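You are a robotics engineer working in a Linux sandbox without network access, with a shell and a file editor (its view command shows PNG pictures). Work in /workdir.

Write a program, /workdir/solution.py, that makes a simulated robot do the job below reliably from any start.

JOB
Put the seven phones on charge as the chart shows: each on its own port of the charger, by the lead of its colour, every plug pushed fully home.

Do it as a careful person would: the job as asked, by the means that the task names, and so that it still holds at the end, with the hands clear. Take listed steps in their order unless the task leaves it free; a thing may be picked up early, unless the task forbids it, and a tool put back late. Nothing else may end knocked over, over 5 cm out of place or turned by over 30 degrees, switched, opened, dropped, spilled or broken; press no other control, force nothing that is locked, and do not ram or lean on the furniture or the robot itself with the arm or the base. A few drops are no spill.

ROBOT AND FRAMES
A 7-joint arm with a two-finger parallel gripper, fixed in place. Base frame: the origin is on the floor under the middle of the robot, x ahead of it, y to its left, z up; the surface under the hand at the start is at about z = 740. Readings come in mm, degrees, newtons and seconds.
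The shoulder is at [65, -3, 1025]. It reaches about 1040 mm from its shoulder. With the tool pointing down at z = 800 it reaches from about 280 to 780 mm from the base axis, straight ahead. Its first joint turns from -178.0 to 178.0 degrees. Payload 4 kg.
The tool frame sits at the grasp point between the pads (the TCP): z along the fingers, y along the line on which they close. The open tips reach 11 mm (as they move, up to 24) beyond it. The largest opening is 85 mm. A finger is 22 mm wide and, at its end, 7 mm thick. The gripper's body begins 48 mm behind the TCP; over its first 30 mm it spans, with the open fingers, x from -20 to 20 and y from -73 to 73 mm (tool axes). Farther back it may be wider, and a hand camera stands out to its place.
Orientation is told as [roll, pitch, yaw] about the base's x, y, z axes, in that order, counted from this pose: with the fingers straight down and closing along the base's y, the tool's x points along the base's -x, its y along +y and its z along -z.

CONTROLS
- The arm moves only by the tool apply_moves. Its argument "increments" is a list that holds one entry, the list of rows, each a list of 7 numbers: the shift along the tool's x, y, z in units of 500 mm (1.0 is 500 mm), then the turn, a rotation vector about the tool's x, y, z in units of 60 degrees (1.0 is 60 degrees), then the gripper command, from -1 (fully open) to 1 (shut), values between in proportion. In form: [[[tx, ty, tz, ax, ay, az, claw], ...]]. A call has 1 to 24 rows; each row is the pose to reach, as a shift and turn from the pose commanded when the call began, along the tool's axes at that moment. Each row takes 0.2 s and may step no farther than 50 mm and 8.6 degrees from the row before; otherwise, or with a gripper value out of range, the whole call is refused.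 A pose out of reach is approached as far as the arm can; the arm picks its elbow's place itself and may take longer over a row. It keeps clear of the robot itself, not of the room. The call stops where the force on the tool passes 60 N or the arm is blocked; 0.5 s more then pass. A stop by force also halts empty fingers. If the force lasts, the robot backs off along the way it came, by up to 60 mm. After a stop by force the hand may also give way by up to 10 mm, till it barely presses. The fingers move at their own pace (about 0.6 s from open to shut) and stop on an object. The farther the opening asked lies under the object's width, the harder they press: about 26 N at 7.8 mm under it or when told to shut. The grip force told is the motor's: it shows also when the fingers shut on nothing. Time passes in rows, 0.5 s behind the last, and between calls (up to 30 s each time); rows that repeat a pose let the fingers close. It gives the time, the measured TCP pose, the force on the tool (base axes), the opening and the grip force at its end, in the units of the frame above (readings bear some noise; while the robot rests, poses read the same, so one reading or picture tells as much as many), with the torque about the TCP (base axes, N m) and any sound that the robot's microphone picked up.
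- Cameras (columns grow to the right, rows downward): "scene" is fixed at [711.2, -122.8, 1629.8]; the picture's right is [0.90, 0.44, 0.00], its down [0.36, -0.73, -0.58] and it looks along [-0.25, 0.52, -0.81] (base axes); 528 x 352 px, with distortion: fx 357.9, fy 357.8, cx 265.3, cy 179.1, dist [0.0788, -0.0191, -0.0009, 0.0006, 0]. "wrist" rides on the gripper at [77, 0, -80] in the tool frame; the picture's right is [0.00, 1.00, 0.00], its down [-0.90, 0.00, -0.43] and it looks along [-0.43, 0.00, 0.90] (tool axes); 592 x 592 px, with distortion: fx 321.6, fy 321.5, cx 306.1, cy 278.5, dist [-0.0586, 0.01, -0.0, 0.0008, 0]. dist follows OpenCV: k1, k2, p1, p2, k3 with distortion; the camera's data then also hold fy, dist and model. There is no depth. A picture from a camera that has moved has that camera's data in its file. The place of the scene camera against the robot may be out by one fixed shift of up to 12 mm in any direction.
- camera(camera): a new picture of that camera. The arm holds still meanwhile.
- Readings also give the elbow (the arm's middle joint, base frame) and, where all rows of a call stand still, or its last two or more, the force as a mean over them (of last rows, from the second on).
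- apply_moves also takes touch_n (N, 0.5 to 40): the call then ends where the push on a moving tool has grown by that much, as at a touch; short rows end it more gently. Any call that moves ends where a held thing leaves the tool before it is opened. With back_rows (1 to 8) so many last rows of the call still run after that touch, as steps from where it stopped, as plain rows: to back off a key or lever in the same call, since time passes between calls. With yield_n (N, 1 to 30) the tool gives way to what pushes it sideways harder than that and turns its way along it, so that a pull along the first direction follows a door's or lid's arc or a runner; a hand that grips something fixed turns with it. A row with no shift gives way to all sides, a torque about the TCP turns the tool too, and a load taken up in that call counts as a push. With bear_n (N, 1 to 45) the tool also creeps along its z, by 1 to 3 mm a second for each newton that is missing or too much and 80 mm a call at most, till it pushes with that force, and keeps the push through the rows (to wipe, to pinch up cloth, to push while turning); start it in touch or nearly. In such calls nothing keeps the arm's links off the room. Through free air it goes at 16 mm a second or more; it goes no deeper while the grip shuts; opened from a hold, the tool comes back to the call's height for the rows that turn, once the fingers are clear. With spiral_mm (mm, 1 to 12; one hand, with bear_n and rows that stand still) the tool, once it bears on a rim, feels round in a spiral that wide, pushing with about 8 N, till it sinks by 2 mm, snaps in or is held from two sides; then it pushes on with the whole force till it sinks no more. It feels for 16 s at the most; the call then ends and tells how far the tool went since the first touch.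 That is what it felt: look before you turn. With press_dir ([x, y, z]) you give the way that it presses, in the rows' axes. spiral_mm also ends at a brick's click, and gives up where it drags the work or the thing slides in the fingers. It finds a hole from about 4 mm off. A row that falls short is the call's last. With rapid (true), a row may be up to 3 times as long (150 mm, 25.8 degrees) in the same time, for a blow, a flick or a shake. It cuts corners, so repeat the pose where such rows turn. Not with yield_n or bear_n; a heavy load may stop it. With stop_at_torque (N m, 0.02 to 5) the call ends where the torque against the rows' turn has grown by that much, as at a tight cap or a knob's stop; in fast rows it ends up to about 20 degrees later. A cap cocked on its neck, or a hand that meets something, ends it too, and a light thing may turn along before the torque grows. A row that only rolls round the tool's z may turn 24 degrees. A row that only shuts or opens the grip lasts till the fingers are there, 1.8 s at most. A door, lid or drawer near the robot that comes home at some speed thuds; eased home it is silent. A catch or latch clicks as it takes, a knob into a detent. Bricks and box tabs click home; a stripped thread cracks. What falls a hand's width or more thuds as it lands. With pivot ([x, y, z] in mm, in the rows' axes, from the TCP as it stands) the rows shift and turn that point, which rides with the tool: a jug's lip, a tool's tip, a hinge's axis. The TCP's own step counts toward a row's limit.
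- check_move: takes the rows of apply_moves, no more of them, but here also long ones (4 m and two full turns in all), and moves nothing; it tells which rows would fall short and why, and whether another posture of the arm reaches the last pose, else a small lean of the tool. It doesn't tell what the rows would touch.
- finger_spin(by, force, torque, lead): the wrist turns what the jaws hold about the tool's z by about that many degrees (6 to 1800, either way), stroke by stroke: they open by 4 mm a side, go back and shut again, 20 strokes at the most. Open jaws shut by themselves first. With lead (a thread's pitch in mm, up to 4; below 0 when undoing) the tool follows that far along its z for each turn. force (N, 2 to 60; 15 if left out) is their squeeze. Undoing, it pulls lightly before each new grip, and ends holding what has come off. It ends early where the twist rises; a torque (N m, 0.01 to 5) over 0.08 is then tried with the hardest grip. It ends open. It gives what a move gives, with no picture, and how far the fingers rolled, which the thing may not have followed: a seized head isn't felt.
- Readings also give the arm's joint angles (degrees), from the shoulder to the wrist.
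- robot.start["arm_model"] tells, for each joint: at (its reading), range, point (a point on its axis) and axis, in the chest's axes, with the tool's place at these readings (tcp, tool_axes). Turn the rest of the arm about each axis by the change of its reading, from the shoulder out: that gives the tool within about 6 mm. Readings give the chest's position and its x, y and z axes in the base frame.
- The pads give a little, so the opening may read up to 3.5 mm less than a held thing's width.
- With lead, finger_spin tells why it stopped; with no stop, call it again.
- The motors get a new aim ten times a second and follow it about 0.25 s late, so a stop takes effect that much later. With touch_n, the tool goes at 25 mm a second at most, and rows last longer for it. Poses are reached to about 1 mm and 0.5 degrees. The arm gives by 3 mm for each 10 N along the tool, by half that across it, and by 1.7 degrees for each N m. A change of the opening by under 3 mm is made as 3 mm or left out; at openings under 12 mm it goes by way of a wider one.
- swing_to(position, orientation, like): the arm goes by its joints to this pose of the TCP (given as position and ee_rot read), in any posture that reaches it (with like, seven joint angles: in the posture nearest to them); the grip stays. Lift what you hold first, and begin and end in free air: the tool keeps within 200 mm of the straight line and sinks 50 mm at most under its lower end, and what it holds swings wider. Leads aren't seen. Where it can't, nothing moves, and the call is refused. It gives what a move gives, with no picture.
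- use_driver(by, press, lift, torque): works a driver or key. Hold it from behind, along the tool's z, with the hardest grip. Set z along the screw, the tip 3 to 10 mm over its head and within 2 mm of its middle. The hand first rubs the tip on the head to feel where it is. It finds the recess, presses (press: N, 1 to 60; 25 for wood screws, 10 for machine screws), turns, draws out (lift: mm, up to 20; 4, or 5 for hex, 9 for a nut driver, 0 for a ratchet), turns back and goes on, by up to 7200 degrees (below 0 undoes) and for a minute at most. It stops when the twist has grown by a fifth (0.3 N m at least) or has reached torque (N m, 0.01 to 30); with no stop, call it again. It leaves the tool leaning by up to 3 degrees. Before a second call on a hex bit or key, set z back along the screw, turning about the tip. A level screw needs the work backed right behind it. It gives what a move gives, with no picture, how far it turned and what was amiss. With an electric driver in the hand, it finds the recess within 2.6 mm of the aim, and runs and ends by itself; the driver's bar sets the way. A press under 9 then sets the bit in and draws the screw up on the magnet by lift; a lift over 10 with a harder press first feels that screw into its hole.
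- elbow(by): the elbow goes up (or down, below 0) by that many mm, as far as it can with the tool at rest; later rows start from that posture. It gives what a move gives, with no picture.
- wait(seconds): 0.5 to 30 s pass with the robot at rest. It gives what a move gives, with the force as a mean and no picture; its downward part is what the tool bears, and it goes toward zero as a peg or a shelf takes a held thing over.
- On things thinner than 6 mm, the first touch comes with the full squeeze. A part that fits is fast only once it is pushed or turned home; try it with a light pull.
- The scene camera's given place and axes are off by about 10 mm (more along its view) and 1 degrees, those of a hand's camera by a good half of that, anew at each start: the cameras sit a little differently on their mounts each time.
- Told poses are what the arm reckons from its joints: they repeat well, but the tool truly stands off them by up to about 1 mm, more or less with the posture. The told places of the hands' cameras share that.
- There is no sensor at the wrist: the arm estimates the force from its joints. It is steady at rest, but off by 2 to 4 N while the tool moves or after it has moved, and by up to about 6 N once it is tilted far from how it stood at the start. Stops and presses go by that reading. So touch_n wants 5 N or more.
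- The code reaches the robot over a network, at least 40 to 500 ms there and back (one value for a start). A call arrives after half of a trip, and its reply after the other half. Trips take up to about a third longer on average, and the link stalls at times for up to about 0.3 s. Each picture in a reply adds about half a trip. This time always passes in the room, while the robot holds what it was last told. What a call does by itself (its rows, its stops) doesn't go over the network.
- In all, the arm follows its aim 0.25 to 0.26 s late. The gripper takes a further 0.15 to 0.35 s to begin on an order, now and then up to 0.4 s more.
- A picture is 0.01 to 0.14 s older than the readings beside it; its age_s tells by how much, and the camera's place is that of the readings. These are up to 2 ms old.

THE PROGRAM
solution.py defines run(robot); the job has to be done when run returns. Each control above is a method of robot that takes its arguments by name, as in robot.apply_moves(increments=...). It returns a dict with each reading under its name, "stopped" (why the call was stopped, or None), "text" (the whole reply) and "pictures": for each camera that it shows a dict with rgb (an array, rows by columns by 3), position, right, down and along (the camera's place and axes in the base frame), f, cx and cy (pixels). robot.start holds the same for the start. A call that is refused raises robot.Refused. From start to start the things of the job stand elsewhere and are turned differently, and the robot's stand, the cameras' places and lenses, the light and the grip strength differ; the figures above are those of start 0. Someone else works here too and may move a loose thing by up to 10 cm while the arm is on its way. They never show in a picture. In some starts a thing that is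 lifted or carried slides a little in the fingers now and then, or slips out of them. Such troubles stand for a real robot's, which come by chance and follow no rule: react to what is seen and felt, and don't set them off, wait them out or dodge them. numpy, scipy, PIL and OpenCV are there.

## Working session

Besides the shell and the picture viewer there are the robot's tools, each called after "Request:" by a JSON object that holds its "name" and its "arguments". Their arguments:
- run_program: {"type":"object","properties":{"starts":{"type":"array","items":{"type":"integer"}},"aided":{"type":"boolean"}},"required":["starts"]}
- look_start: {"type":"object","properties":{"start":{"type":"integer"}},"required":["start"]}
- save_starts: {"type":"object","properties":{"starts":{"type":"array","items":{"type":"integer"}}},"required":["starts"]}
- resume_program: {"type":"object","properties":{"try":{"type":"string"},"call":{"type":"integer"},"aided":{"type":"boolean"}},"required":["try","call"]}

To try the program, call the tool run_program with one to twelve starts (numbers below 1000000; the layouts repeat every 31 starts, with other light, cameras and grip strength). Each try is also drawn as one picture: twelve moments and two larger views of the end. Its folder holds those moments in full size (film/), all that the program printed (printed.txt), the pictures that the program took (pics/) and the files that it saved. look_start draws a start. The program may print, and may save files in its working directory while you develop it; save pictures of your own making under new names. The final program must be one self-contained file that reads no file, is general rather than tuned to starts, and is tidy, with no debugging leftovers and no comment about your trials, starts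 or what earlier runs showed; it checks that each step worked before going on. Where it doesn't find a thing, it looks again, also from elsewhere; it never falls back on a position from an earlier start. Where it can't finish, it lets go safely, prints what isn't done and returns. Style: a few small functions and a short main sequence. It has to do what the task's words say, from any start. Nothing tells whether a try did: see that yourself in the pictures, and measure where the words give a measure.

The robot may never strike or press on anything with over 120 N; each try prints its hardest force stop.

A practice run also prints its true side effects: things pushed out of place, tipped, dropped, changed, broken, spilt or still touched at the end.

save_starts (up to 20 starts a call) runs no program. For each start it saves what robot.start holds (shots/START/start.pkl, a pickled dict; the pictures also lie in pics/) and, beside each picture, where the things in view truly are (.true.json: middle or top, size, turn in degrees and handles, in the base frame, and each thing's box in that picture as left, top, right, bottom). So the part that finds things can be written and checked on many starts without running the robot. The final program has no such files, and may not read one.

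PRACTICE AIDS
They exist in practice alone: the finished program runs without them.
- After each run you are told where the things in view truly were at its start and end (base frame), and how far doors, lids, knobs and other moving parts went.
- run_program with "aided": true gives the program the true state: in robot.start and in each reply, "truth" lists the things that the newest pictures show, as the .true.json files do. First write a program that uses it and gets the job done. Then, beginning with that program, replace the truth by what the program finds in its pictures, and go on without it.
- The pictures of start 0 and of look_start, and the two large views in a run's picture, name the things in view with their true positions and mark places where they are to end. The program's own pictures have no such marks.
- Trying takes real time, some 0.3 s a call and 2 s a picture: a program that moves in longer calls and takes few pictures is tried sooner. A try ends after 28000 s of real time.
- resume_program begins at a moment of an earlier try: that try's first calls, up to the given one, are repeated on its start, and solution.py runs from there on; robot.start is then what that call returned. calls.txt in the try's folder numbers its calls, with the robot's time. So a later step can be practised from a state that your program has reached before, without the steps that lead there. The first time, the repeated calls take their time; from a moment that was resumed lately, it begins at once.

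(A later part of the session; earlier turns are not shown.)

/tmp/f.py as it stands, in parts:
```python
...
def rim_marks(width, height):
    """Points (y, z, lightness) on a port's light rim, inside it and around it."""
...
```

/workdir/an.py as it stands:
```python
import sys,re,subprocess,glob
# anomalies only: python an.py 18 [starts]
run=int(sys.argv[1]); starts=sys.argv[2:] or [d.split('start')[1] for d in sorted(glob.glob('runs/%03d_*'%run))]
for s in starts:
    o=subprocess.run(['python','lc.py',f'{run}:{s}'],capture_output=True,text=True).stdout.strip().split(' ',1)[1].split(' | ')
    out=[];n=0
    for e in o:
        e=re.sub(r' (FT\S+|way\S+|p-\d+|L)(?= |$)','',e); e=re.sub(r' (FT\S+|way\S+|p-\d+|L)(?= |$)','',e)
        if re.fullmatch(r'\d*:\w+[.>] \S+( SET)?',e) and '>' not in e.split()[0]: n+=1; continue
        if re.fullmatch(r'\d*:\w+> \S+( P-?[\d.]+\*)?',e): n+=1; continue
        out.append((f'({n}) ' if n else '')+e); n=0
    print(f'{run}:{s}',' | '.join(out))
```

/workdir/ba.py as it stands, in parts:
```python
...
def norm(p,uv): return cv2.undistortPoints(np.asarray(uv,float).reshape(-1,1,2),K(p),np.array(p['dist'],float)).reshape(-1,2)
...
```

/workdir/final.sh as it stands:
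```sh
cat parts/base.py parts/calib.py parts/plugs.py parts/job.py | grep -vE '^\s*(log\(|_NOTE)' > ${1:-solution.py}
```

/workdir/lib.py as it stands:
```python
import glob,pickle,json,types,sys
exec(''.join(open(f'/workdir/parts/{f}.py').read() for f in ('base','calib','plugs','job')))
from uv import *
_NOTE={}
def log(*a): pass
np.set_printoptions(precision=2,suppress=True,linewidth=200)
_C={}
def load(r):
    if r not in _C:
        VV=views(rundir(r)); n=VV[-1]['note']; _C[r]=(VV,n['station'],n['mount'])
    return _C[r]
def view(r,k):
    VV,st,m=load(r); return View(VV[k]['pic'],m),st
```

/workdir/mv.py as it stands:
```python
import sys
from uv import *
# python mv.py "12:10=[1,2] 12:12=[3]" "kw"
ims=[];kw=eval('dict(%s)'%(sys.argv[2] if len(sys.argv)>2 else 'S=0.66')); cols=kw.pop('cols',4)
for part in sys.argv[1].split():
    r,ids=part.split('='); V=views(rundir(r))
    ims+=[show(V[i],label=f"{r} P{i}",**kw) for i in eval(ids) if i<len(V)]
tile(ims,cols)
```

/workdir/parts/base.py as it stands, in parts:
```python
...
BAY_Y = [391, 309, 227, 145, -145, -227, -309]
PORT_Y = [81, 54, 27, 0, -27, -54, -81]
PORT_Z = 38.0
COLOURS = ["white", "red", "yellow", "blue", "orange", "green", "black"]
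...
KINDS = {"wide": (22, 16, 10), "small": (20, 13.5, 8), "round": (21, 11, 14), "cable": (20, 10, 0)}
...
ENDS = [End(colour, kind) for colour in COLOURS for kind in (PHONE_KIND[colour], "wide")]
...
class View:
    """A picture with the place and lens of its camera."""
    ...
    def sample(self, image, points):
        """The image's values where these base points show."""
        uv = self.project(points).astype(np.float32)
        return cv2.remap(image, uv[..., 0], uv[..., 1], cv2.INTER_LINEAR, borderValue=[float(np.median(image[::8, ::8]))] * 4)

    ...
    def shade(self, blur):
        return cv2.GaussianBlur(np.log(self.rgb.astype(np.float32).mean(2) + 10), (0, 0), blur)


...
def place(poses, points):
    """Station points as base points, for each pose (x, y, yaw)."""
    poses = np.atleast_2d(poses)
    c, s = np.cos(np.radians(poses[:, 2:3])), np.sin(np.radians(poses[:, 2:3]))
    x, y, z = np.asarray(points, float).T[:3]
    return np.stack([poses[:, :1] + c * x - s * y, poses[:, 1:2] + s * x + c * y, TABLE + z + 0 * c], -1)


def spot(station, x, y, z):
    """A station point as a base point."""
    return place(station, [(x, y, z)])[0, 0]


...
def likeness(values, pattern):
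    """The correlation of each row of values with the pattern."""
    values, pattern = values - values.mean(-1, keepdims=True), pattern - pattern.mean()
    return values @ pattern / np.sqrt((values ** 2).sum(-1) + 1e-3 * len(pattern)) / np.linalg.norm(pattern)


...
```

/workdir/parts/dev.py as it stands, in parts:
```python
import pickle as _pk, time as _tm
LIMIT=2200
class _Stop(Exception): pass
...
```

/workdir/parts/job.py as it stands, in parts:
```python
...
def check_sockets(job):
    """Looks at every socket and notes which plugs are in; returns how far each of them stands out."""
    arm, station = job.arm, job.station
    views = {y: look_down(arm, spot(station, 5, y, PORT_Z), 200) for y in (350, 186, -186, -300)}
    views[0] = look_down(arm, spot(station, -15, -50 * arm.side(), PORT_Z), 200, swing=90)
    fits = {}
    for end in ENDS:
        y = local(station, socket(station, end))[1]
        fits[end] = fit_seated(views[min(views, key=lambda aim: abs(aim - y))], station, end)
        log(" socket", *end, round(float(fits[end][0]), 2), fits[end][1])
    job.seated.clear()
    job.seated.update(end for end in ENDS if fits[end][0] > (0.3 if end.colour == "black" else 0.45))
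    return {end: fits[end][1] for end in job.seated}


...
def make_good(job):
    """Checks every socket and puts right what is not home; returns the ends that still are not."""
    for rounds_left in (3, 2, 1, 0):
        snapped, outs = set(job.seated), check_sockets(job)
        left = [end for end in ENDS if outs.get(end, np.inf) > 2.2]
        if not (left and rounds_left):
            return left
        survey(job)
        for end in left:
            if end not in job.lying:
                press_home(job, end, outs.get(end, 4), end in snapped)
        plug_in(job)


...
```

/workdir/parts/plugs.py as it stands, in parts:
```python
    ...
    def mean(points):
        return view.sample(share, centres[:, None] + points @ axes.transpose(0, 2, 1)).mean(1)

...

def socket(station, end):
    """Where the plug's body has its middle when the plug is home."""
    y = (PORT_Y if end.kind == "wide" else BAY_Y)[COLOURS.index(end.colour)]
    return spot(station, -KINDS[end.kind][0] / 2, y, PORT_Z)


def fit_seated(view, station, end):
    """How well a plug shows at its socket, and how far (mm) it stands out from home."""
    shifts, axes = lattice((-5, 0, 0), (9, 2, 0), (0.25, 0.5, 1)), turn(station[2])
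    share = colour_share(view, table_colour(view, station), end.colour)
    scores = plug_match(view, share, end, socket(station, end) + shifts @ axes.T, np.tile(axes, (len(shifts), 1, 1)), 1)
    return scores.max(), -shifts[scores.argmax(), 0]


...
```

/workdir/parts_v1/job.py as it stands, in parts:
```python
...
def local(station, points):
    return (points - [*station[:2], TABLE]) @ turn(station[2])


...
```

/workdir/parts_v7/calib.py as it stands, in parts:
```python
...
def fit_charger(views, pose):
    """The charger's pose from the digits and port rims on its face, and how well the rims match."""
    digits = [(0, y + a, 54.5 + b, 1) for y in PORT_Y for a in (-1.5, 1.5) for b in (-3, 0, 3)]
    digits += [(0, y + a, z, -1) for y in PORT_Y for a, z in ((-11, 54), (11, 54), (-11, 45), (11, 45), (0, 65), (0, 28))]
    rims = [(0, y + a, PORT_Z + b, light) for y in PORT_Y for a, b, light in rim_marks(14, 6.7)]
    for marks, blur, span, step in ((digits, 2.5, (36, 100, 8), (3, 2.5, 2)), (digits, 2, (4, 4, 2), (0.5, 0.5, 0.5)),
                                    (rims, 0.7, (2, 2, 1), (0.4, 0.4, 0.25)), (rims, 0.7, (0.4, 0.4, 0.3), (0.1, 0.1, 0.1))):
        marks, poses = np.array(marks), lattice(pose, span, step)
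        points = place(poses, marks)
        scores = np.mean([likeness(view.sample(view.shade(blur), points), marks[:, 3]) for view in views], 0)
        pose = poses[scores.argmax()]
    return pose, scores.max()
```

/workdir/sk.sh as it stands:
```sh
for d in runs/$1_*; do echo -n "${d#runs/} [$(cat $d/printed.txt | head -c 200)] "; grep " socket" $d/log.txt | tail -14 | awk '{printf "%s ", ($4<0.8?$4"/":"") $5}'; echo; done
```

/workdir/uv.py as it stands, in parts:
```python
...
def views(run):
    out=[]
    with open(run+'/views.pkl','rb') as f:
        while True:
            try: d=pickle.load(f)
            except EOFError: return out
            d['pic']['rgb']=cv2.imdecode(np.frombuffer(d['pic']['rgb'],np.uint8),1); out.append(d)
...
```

```bash
cd /workdir; head -4 runs/023_start108/log.txt | cut -c1-150; sh sk.sh 023; python an.py 23 75 106 137 107 105 101 109 110 123 116 111 | cut -c1-900; python mv.py "23:108=[0,1,2,3,4,5]" "S=0.7,cols=3"
```

```text
coarse [343. 464.  43.] [380. 471.  40.] 0.7486595846500684
station [407.9 501.4  45.2] 0.2705955444640693 [-5.47  2.47 -4.28 -0.14 -0.05 -0.3 ] 329
 seen orange [('wide', array([-101.35, -105.35]), 19, 1.27, 0.3), ('small', array([ -85.58, -146.65]), 18, 1.22, -0.33)]
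 seen green [('wide', array([ -59.47, -214.18]), 10, 1.24, 0.39)]
023_start101 [] -0.0 0.25 -0.25 -0.5 -0.75 -1.75 -0.5 -0.5 -0.25 -0.75 -0.75 -0.75 -1.0 0.61/-0.5 
023_start105 [] 0.25 0.25 0.5 -0.25 -0.75 -1.25 -0.0 -0.25 -0.25 -0.5 -0.75 -0.5 -0.25 0.67/-0.25 
023_start106 [] -0.25 1.5 -0.25 0.75 -0.5 0.5 -0.0 1.5 1.5 0.5 0.5 0.5 1.0 0.67/1.0 
023_start107 [] -0.0 0.5 -0.0 -0.25 -0.5 -1.0 -0.25 -0.25 -0.25 -0.75 -0.75 -0.5 -0.75 0.61/-0.25 
023_start108 [call limit] 
023_start109 [] 0.75 0.75 0.5 -0.5 -0.75 -1.0 -0.5 -0.25 -0.75 -0.75 -1.25 -0.75 -1.0 0.62/-0.25 
023_start110 [] 2.0 1.0 1.5 -0.0 0.5 -0.5 0.75 -0.0 -0.75 -0.5 -1.5 -0.5 -1.75 0.58/-0.25 
023_start111 [] -0.25 1.0 -0.75 -0.0 -0.0 -0.75 -0.0 0.5 -0.0 -0.25 -0.5 -0.0 0.25 0.65/0.25 
023_start116 [] 1.25 0.5 1.0 -0.25 -0.25 -0.5 0.25 -0.25 -0.75 -0.5 -1.0 -0.5 -1.0 0.61/-0.25 
023_start123 [] 0.75 0.75 0.5 -0.25 -0.5 -1.0 0.25 -0.0 -0.5 -0.25 -1.25 -0.25 -1.25 0.62/-0.25 
023_start137 [] -0.5 0.75 -0.25 -0.25 -0.75 -0.75 -0.25 -0.0 -0.5 -0.5 -1.0 -0.5 -0.5 0.67/-0.25 
023_start75 [] 0.75 0.75 0.5 -0.25 -0.25 -1.25 0.25 -0.0 -0.0 -0.75 -0.75 -0.5 -0.5 0.66/-0.0 
23:75 (14) 40:bluS. -78,126,43 SET [bl/or 363 0.91] [or/bl 371 0.99] HOOKor-bl | (6) 65:oraS. -72,-124,-29 SET [re/ye 379 0.86] [ye/re 365 0.68] HOOKre-ye | (3) 86:yelR. -65,290,15 DRAW35 [-97 276.] [92.1 0 0.] w2.8 | (1) 90:redW. -93,254,16 SET [re/ye 388 1.0] [ye/re 107 -0.67] [bl/gr 387 0.79] [gr/bl 387 0.85] HOOKbl-gr | (5) 125:whiS> -83,392,-4 FF2.9/-2 FF2.6/-1 P1.2* | (12) 168:bluS> -49,143,30 FF1.1/-2 P1.5* | 1028 CHECK
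23:106 (13) 34:whiS. -65,404,-1 tilt(-1 z4.0 1.05) SET | 40:bluS. -76,126,44 SET [bl/or 365 0.79] [or/bl 371 0.99] HOOKor-bl | (6) 73:oraS. -71,-125,-29 SET [re/ye 381 0.9] [ye/re 366 0.68] HOOKre-ye | (3) 98:yelR. -64,290,15 tilt(-3 z3.5 1.08) DRAW78 [-126 243.] [45.1 0 0.] low(0:3.6) low(-38:3.0) low(32:7.0) low(-58:5.7) DOWN[-41.26, -41.8, 6.13] | (2) 103:redW. -111,229,-21 SET [ye/re 135 -0.06] [bl/gr 386 0.78] [gr/bl 386 0.85] HOOKbl-gr | (5) 146:whiS> -81,390,-5 tilt(-2 z4.0 1.07) P0.9* | (2) 155:yelW> -57,190,-5 tilt(-4 z3.5 1.07) FF0.2/0 FF0.4/-1 P1.7* | (1) 161:whiW> -66,360,3 tilt(-2 z3.5 1.13) FF0.3/1 FF0.2/0 FF0.5/-0 P1.4* | (8) 1079 CHECK
23:137 (13) 34:whiS. -65,403,-2 tilt(-2 z3.5 1.08) SET | 40:bluS. -78,127,44 SET [bl/or 362 0.94] [or/bl 370 0.99] HOOKor-bl | (6) 69:oraS. -71,-124,-29 SET [re/ye 380 0.96] [ye/re 365 0.59] HOOKre-ye | (4) 95:yelR. -64,292,16 DRAW36 [-96 277.] [92.2 0 0.] w3.2 | (2) 109:yelW. -80,200,-9 SET [bl/gr 387 0.81] [gr/bl 386 0.87] HOOKbl-gr | (12) 173:greW> -55,-190,-1 FF1.7/-0 P2.6* | (6) 1083 CHECK
23:107 (12) 33:whiS. -158,398,28 SET [wh/re 379 0.7] [re/wh 384 0.72] HOOKwh-re | (11) 95:whiW> -54,343,-7 SET | (9) 752 CHECK
23:105 (2) 13:redW. -109,231,5 DOWN[-0.21, -0.21, 1.58] SET | (12) 38:whiS. -105,410,32 SET [re/ye 386 0.89] [ye/re 386 0.65] HOOKre-ye | (4) 61:redW. -91,245,7 SET [wh/re 379 0.99] [bl/gr 383 0.71] [gr/bl 386 0.88] HOOKbl-gr | (8) 105:yelW> -54,185,2 FF3.0/-1 P1.3* | (1) 111:whiW> -38,349,11 SET | (6) 135:redS> -59,292,58 SET | (3) 897 CHECK
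23:101 (27) 636 CHECK
23:109 (16) 38:redS. -79,322,27 SET [re/ye 380 0.99] [gr/or 379 0.9] [or/gr 387 0.64] HOOKgr-or | (19) 741 CHECK
23:110 (13) 39:blaW. -67,-271,-30 SET [bl/or 372 0.7] [or/bl 360 0.73] HOOKor-bl | (6) 64:oraS. -68,-127,-25 SET [bl/gr 383 0.96] [gr/bl 388 0.71] HOOKgr-bl | (4) 96:greR. -91,-249,0 SET [bl/gr 388 1.0] | (14) 891 CHECK whs1.0/2.5 res1.18/2.25 | :whiS! ? P-1.7 | 156:redS! ? P-1.3 | 925 CHECK whs1.07/2.0 blw0.58/-0.25
23:123 (14) 36:whiS. -87,452,19 SET [re/wh 387 0.98] | (14) 632 CHECK
23:116 (14) 36:whiS. -76,393,-19 SET [re/ye 383 0.88] [ye/re 385 0.65] HOOKre-ye | (4) 59:redW. -91,247,7 SET [bl/gr 383 0.96] | (15) 760 CHECK
23:111 (12) 33:whiS. -54,451,4 SET [bl/gr 385 0.93] [gr/bl 376 0.77] HOOKgr-bl | (5) 74:whiS> -53,390,-7 tilt(-2 z3.5 1.04) P2.8* | (6) 95:greW> -71,-192,3 tilt(-2 z3.5 1.23) FF1.3/-3 FF0.6/-3 P1.3* | (5) 117:bluS> -58,136,14 tilt(-2 z3.5 0.89) FF1.7/-2 FF1.8/-4 P2.3* | 757 CHECK
```

View /workdir/v/a.png

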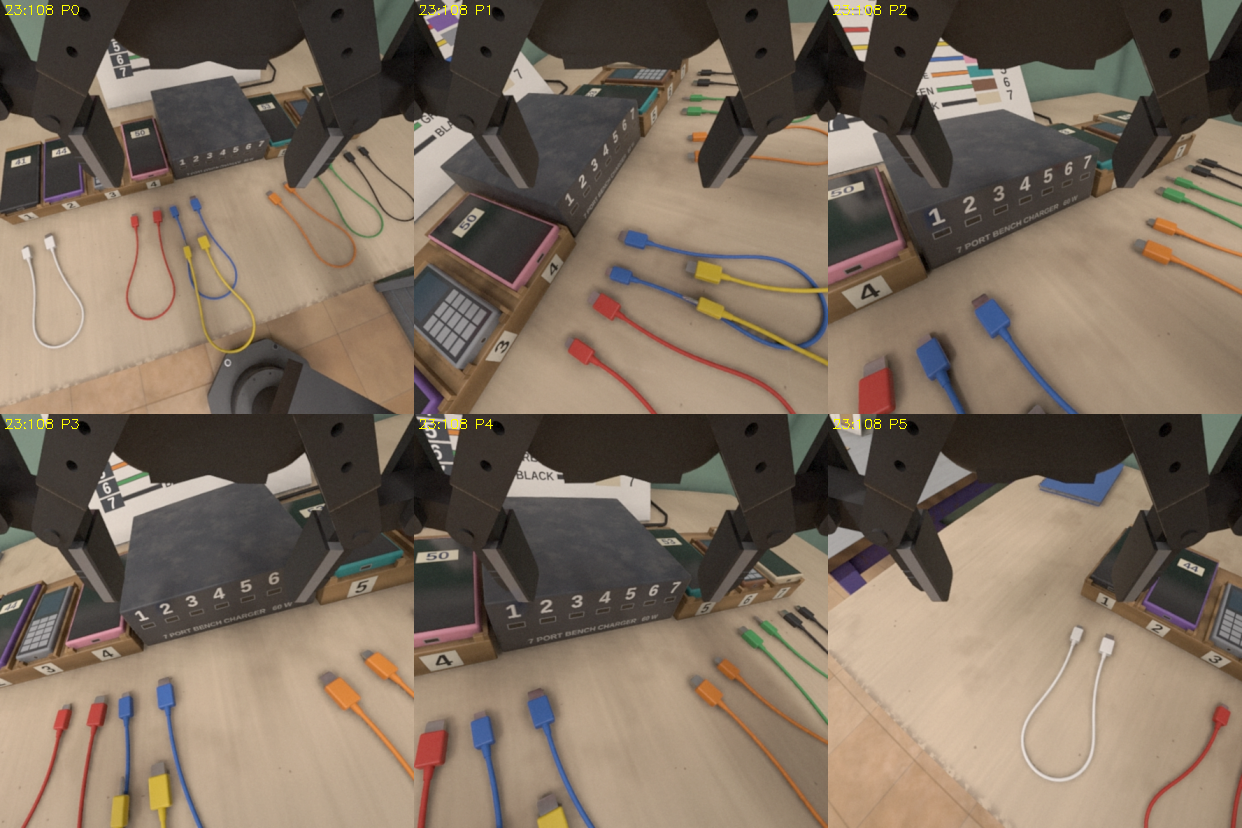

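```bash
cd /workdir && cat > c6.py <<'E'
from lib import *
import lib,re,pickle
def head(d,n=14):
    out=[]
    with open(d+'/views.pkl','rb') as f:
        for _ in range(n):
            v=pickle.load(f); v['pic']['rgb']=cv2.imdecode(np.frombuffer(v['pic']['rgb'],np.uint8),1); out.append(v)
    return out
def nums(s): return np.array(s.split(),float)
D=[]
for d in sorted(glob.glob('runs/01[78]_*')+glob.glob('runs/02[123]_*')):
    VV=head(d); st,m=VV[-1]['note']['station'],VV[-1]['note']['mount']
    L=open(d+'/log.txt').read().split('\n')
    c=[re.match(r'coarse \[(.*)\] \[(.*)\] (\S+)',l) for l in L if l.startswith('coarse')]
    k0=min(i for i,v in enumerate(VV) if 'look_down' in v['tag'])
    D.append(dict(d=d[5:],st=st,m=m,guess=nums(c[0][1]),coarse=nums(c[-1][2]),cs=float(c[-1][3]),pics=[v['pic'] for v in VV[k0-5:k0]]))
pickle.dump(D,open('/tmp/D.pkl','wb'))
E
python c6.py; cat > c7.py <<'E'
from lib import *
D=pickle.load(open('/tmp/D.pkl','rb'))
digits = [(0, y + a, 54.5 + b, 1) for y in PORT_Y for a in (-1.5, 1.5) for b in (-3, 0, 3)]
digits += [(0, y + a, z, -1) for y in PORT_Y for a, z in ((-11, 54), (11, 54), (-11, 45), (11, 45), (0, 65), (0, 28))]
rims = [(0, y + a, PORT_Z + b, light) for y in PORT_Y for a, b, light in rim_marks(14, 6.7)]
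R=[]
for e in D:
    vs=[View(p,e['m']) for p in e['pics'][1:]]; st=e['st']
    if '108' in e['d']: st=np.array([*spot(st,0,-27,0)[:2],st[2]])
    row=[]
    for marks,blur in ((digits,2.5),(rims,0.7)):
        marks=np.array(marks); poses=np.array([[*spot(st,0,y,0)[:2],st[2]] for y in (0,27,-27)])
        sc=np.mean([likeness(v.sample(v.shade(blur),place(poses,marks)),marks[:,3]) for v in vs],0)
        row+=[sc[0],sc[1:].max()]
    R.append([*row,*(e['coarse']-st),e['cs'],np.linalg.norm((e['guess']-st)[:2])])
R=np.array(R); print('digit true/shift, rim true/shift, coarse dx dy dyaw, score, guess err')
for q in (0,10,50,90,100): print(q,np.percentile(R,q,axis=0))
print('margins',np.sort(R[:,0]-R[:,1])[:6],np.sort(R[:,2]-R[:,3])[:6])
for e,r in zip(D,R):
    if np.hypot(*r[4:6])>28 or r[2]<0.48: print(e['d'],r)
E
python c7.py
```

```text
digit true/shift, rim true/shift, coarse dx dy dyaw, score, guess err
0 [  0.85   0.67   0.34   0.28 -47.06 -29.2   -5.2    0.75   8.41]
10 [  0.9    0.69   0.5    0.33 -10.17 -12.23  -2.47   0.83  14.19]
50 [ 0.92  0.72  0.64  0.44 -0.95 -3.5   0.    0.85 32.42]
90 [ 0.94  0.75  0.69  0.49  7.91  4.21  1.1   0.88 94.1 ]
100 [  0.94   0.8    0.76   0.58  25.3   15.9    2.     0.9  121.04]
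margins [0.12 0.14 0.15 0.15 0.15 0.15] [0.07 0.11 0.13 0.15 0.15 0.15]
018_start24 [  0.85   0.69   0.42   0.29 -27.   -12.5   -3.15   0.81  33.05]
018_start26 [  0.92   0.73   0.41   0.3    4.5  -21.6   -1.     0.84  99.98]
021_start26 [  0.9    0.68   0.34   0.28 -15.6   -0.9   -3.5    0.84  99.21]
022_start30 [  0.93   0.77   0.69   0.46  14.   -29.2    0.5    0.87  27.58]
023_start108 [  0.89   0.74   0.46   0.29 -47.06 -11.37  -5.2    0.75  86.04]
023_start123 [  0.91   0.74   0.67   0.48  25.3  -21.1   -1.35   0.85 104.32]
```

```bash
cd /workdir && cat > c8.py <<'E'
from lib import *
from scipy.stats import theilslopes, siegelslopes
Y=np.array([(PORT_Y if e.kind=='wide' else BAY_Y)[COLOURS.index(e.colour)] for e in ENDS],float)
A=[]
for d in sorted(glob.glob('runs/01[78]_*')+glob.glob('runs/02[123]_*')):
    L=[l.split() for l in open(d+'/log.txt') if l.startswith(' socket')]
    for k in range(0,len(L),14):
        o=np.array([float(l[4]) for l in L[k:k+14]])
        if len(o)<14: continue
        b=siegelslopes(o,Y)[0]; r=o-b*Y; r2=r-np.median(r); A.append(r2)
        if r2.max()>1.3 or o.max()>1.7: print(d[5:],'slope',round(b*391,2),'med',round(np.median(r),2),'raw',o.max(),'res',ENDS[r2.argmax()],round(r2.max(),2))
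A=np.array(A); print(np.median(A,0)); print(A.std(0))
E
python c8.py
```

```text
018_start18 slope 1.21 med 0.53 raw 2.0 res End(colour='black', kind='small') 0.43
018_start23 slope 0.36 med -0.36 raw 2.5 res End(colour='red', kind='wide') 2.81
021_start39 slope -0.0 med -0.25 raw 1.25 res End(colour='white', kind='wide') 1.5
022_start70 slope 1.54 med -0.0 raw 1.75 res End(colour='white', kind='wide') 0.93
022_start75 slope 1.25 med -0.24 raw 1.75 res End(colour='blue', kind='small') 1.53
023_start110 slope 2.33 med -0.04 raw 2.5 res End(colour='white', kind='wide') 0.55
023_start110 slope 2.02 med -0.12 raw 2.0 res End(colour='white', kind='wide') 0.71
[ 0.18  0.75  0.06 -0.01 -0.49 -0.34  0.    0.12  0.17 -0.19 -0.25 -0.1   0.    0.25]
[0.28 0.25 0.29 0.43 0.27 0.35 0.33 0.22 0.2  0.19 0.25 0.21 0.28 0.15]
```

```bash
cd /workdir && python - <<'E'
def edit(path, pairs):
    s=open(path).read()
    for a,b in pairs:
        assert s.count(a)==1,(path,a,s.count(a))
        s=s.replace(a,b)
    open(path,'w').write(s)
edit('parts/calib.py',[('''    """The charger's pose from the digits and port rims on its face, and how well the rims match."""
''','''    """The charger's pose from the digits and port rims on its face, and how well the rims match.

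    The wide search is repeated round its own result, since the row of digits also fits fairly well one port aside.
    """
'''),
('''    for marks, blur, span, step in ((digits, 2.5, (36, 100, 8), (3, 2.5, 2)), (digits, 2, (4, 4, 2), (0.5, 0.5, 0.5)),
                                    (rims, 0.7, (2, 2, 1), (0.4, 0.4, 0.25)), (rims, 0.7, (0.4, 0.4, 0.3), (0.1, 0.1, 0.1))):
''','''    searches = [(digits, 2.5, (51, 75, 8), (3, 2.5, 2))] * 3 + [(digits, 2, (4, 4, 2), (0.5, 0.5, 0.5))]
    searches += [(rims, 0.7, (2, 2, 1), (0.4, 0.4, 0.25)), (rims, 0.7, (0.4, 0.4, 0.3), (0.1, 0.1, 0.1))]
    for marks, blur, span, step in searches:
''')])
edit('parts/job.py',[('''    fits = {}
    for end in ENDS:
        y = local(station, socket(station, end))[1]
        fits[end] = fit_seated(views[min(views, key=lambda aim: abs(aim - y))], station, end)
        log(" socket", *end, round(float(fits[end][0]), 2), fits[end][1])
    job.seated.clear()
    job.seated.update(end for end in ENDS if fits[end][0] > (0.3 if end.colour == "black" else 0.45))
    return {end: fits[end][1] for end in job.seated}
''','''    outs = {}
    for end in ENDS:
        score, out = fit_seated(views[min(views, key=lambda aim: abs(aim - socket_y(end)))], station, end)
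        log(" socket", *end, round(float(score), 2), out)
        if score > (0.3 if end.colour == "black" else 0.45):
            outs[end] = out
    job.seated.clear()
    job.seated.update(outs)
    slant = np.clip(np.median([out / socket_y(end) for end, out in outs.items() if end.kind != "wide"] or 0), -0.007, 0.007)
    return {end: out - slant * socket_y(end) for end, out in outs.items()}
'''),
('''    """Looks at every socket and notes which plugs are in; returns how far each of them stands out."""
''','''    """Looks at every socket and notes which plugs are in; returns how far each stands out from the row of sockets."""
'''),
('outs.get(end, np.inf) > 2.2','outs.get(end, np.inf) > 2'),
])
edit('parts/plugs.py',[('''def socket(station, end):
    """Where the plug's body has its middle when the plug is home."""
    y = (PORT_Y if end.kind == "wide" else BAY_Y)[COLOURS.index(end.colour)]
    return spot(station, -KINDS[end.kind][0] / 2, y, PORT_Z)
''','''def socket_y(end):
    return (PORT_Y if end.kind == "wide" else BAY_Y)[COLOURS.index(end.colour)]


def socket(station, end):
    """Where the plug's body has its middle when the plug is home."""
    return spot(station, -KINDS[end.kind][0] / 2, socket_y(end), PORT_Z)
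''')])
E
cat > c9.py <<'E'
from lib import *
import time
D=pickle.load(open('/tmp/D.pkl','rb'))[int(sys.argv[1])::2]; rng=np.random.default_rng(int(sys.argv[1])); bad=0;n=0; t=time.time()
for e in D:
    vs=[View(p,e['m']) for p in e['pics'][1:]]; st=e['st']
    if '108' in e['d']: st=np.array([*spot(st,0,-27,0)[:2],st[2]])
    for g in (e['coarse'],st+rng.uniform(-1,1,3)*[65,65,7]):
        p,s=fit_charger(vs,g); n+=1
        if np.abs(p-st).max()>0.45: print(e['d'],g-st,p-st,round(s,2),flush=True)
print(n,(time.time()-t)/n)
E
(python c9.py 0 > /tmp/a.txt & python c9.py 1 > /tmp/b.txt; wait); cat /tmp/a.txt /tmp/b.txt
```

```text
54 2.8835452044451677
54 2.787339859538608
```

```bash
cd /workdir && sed -i 's/LIMIT=2200/LIMIT=1700/' parts/dev.py && sh build.sh
```

```text
(no output)
```

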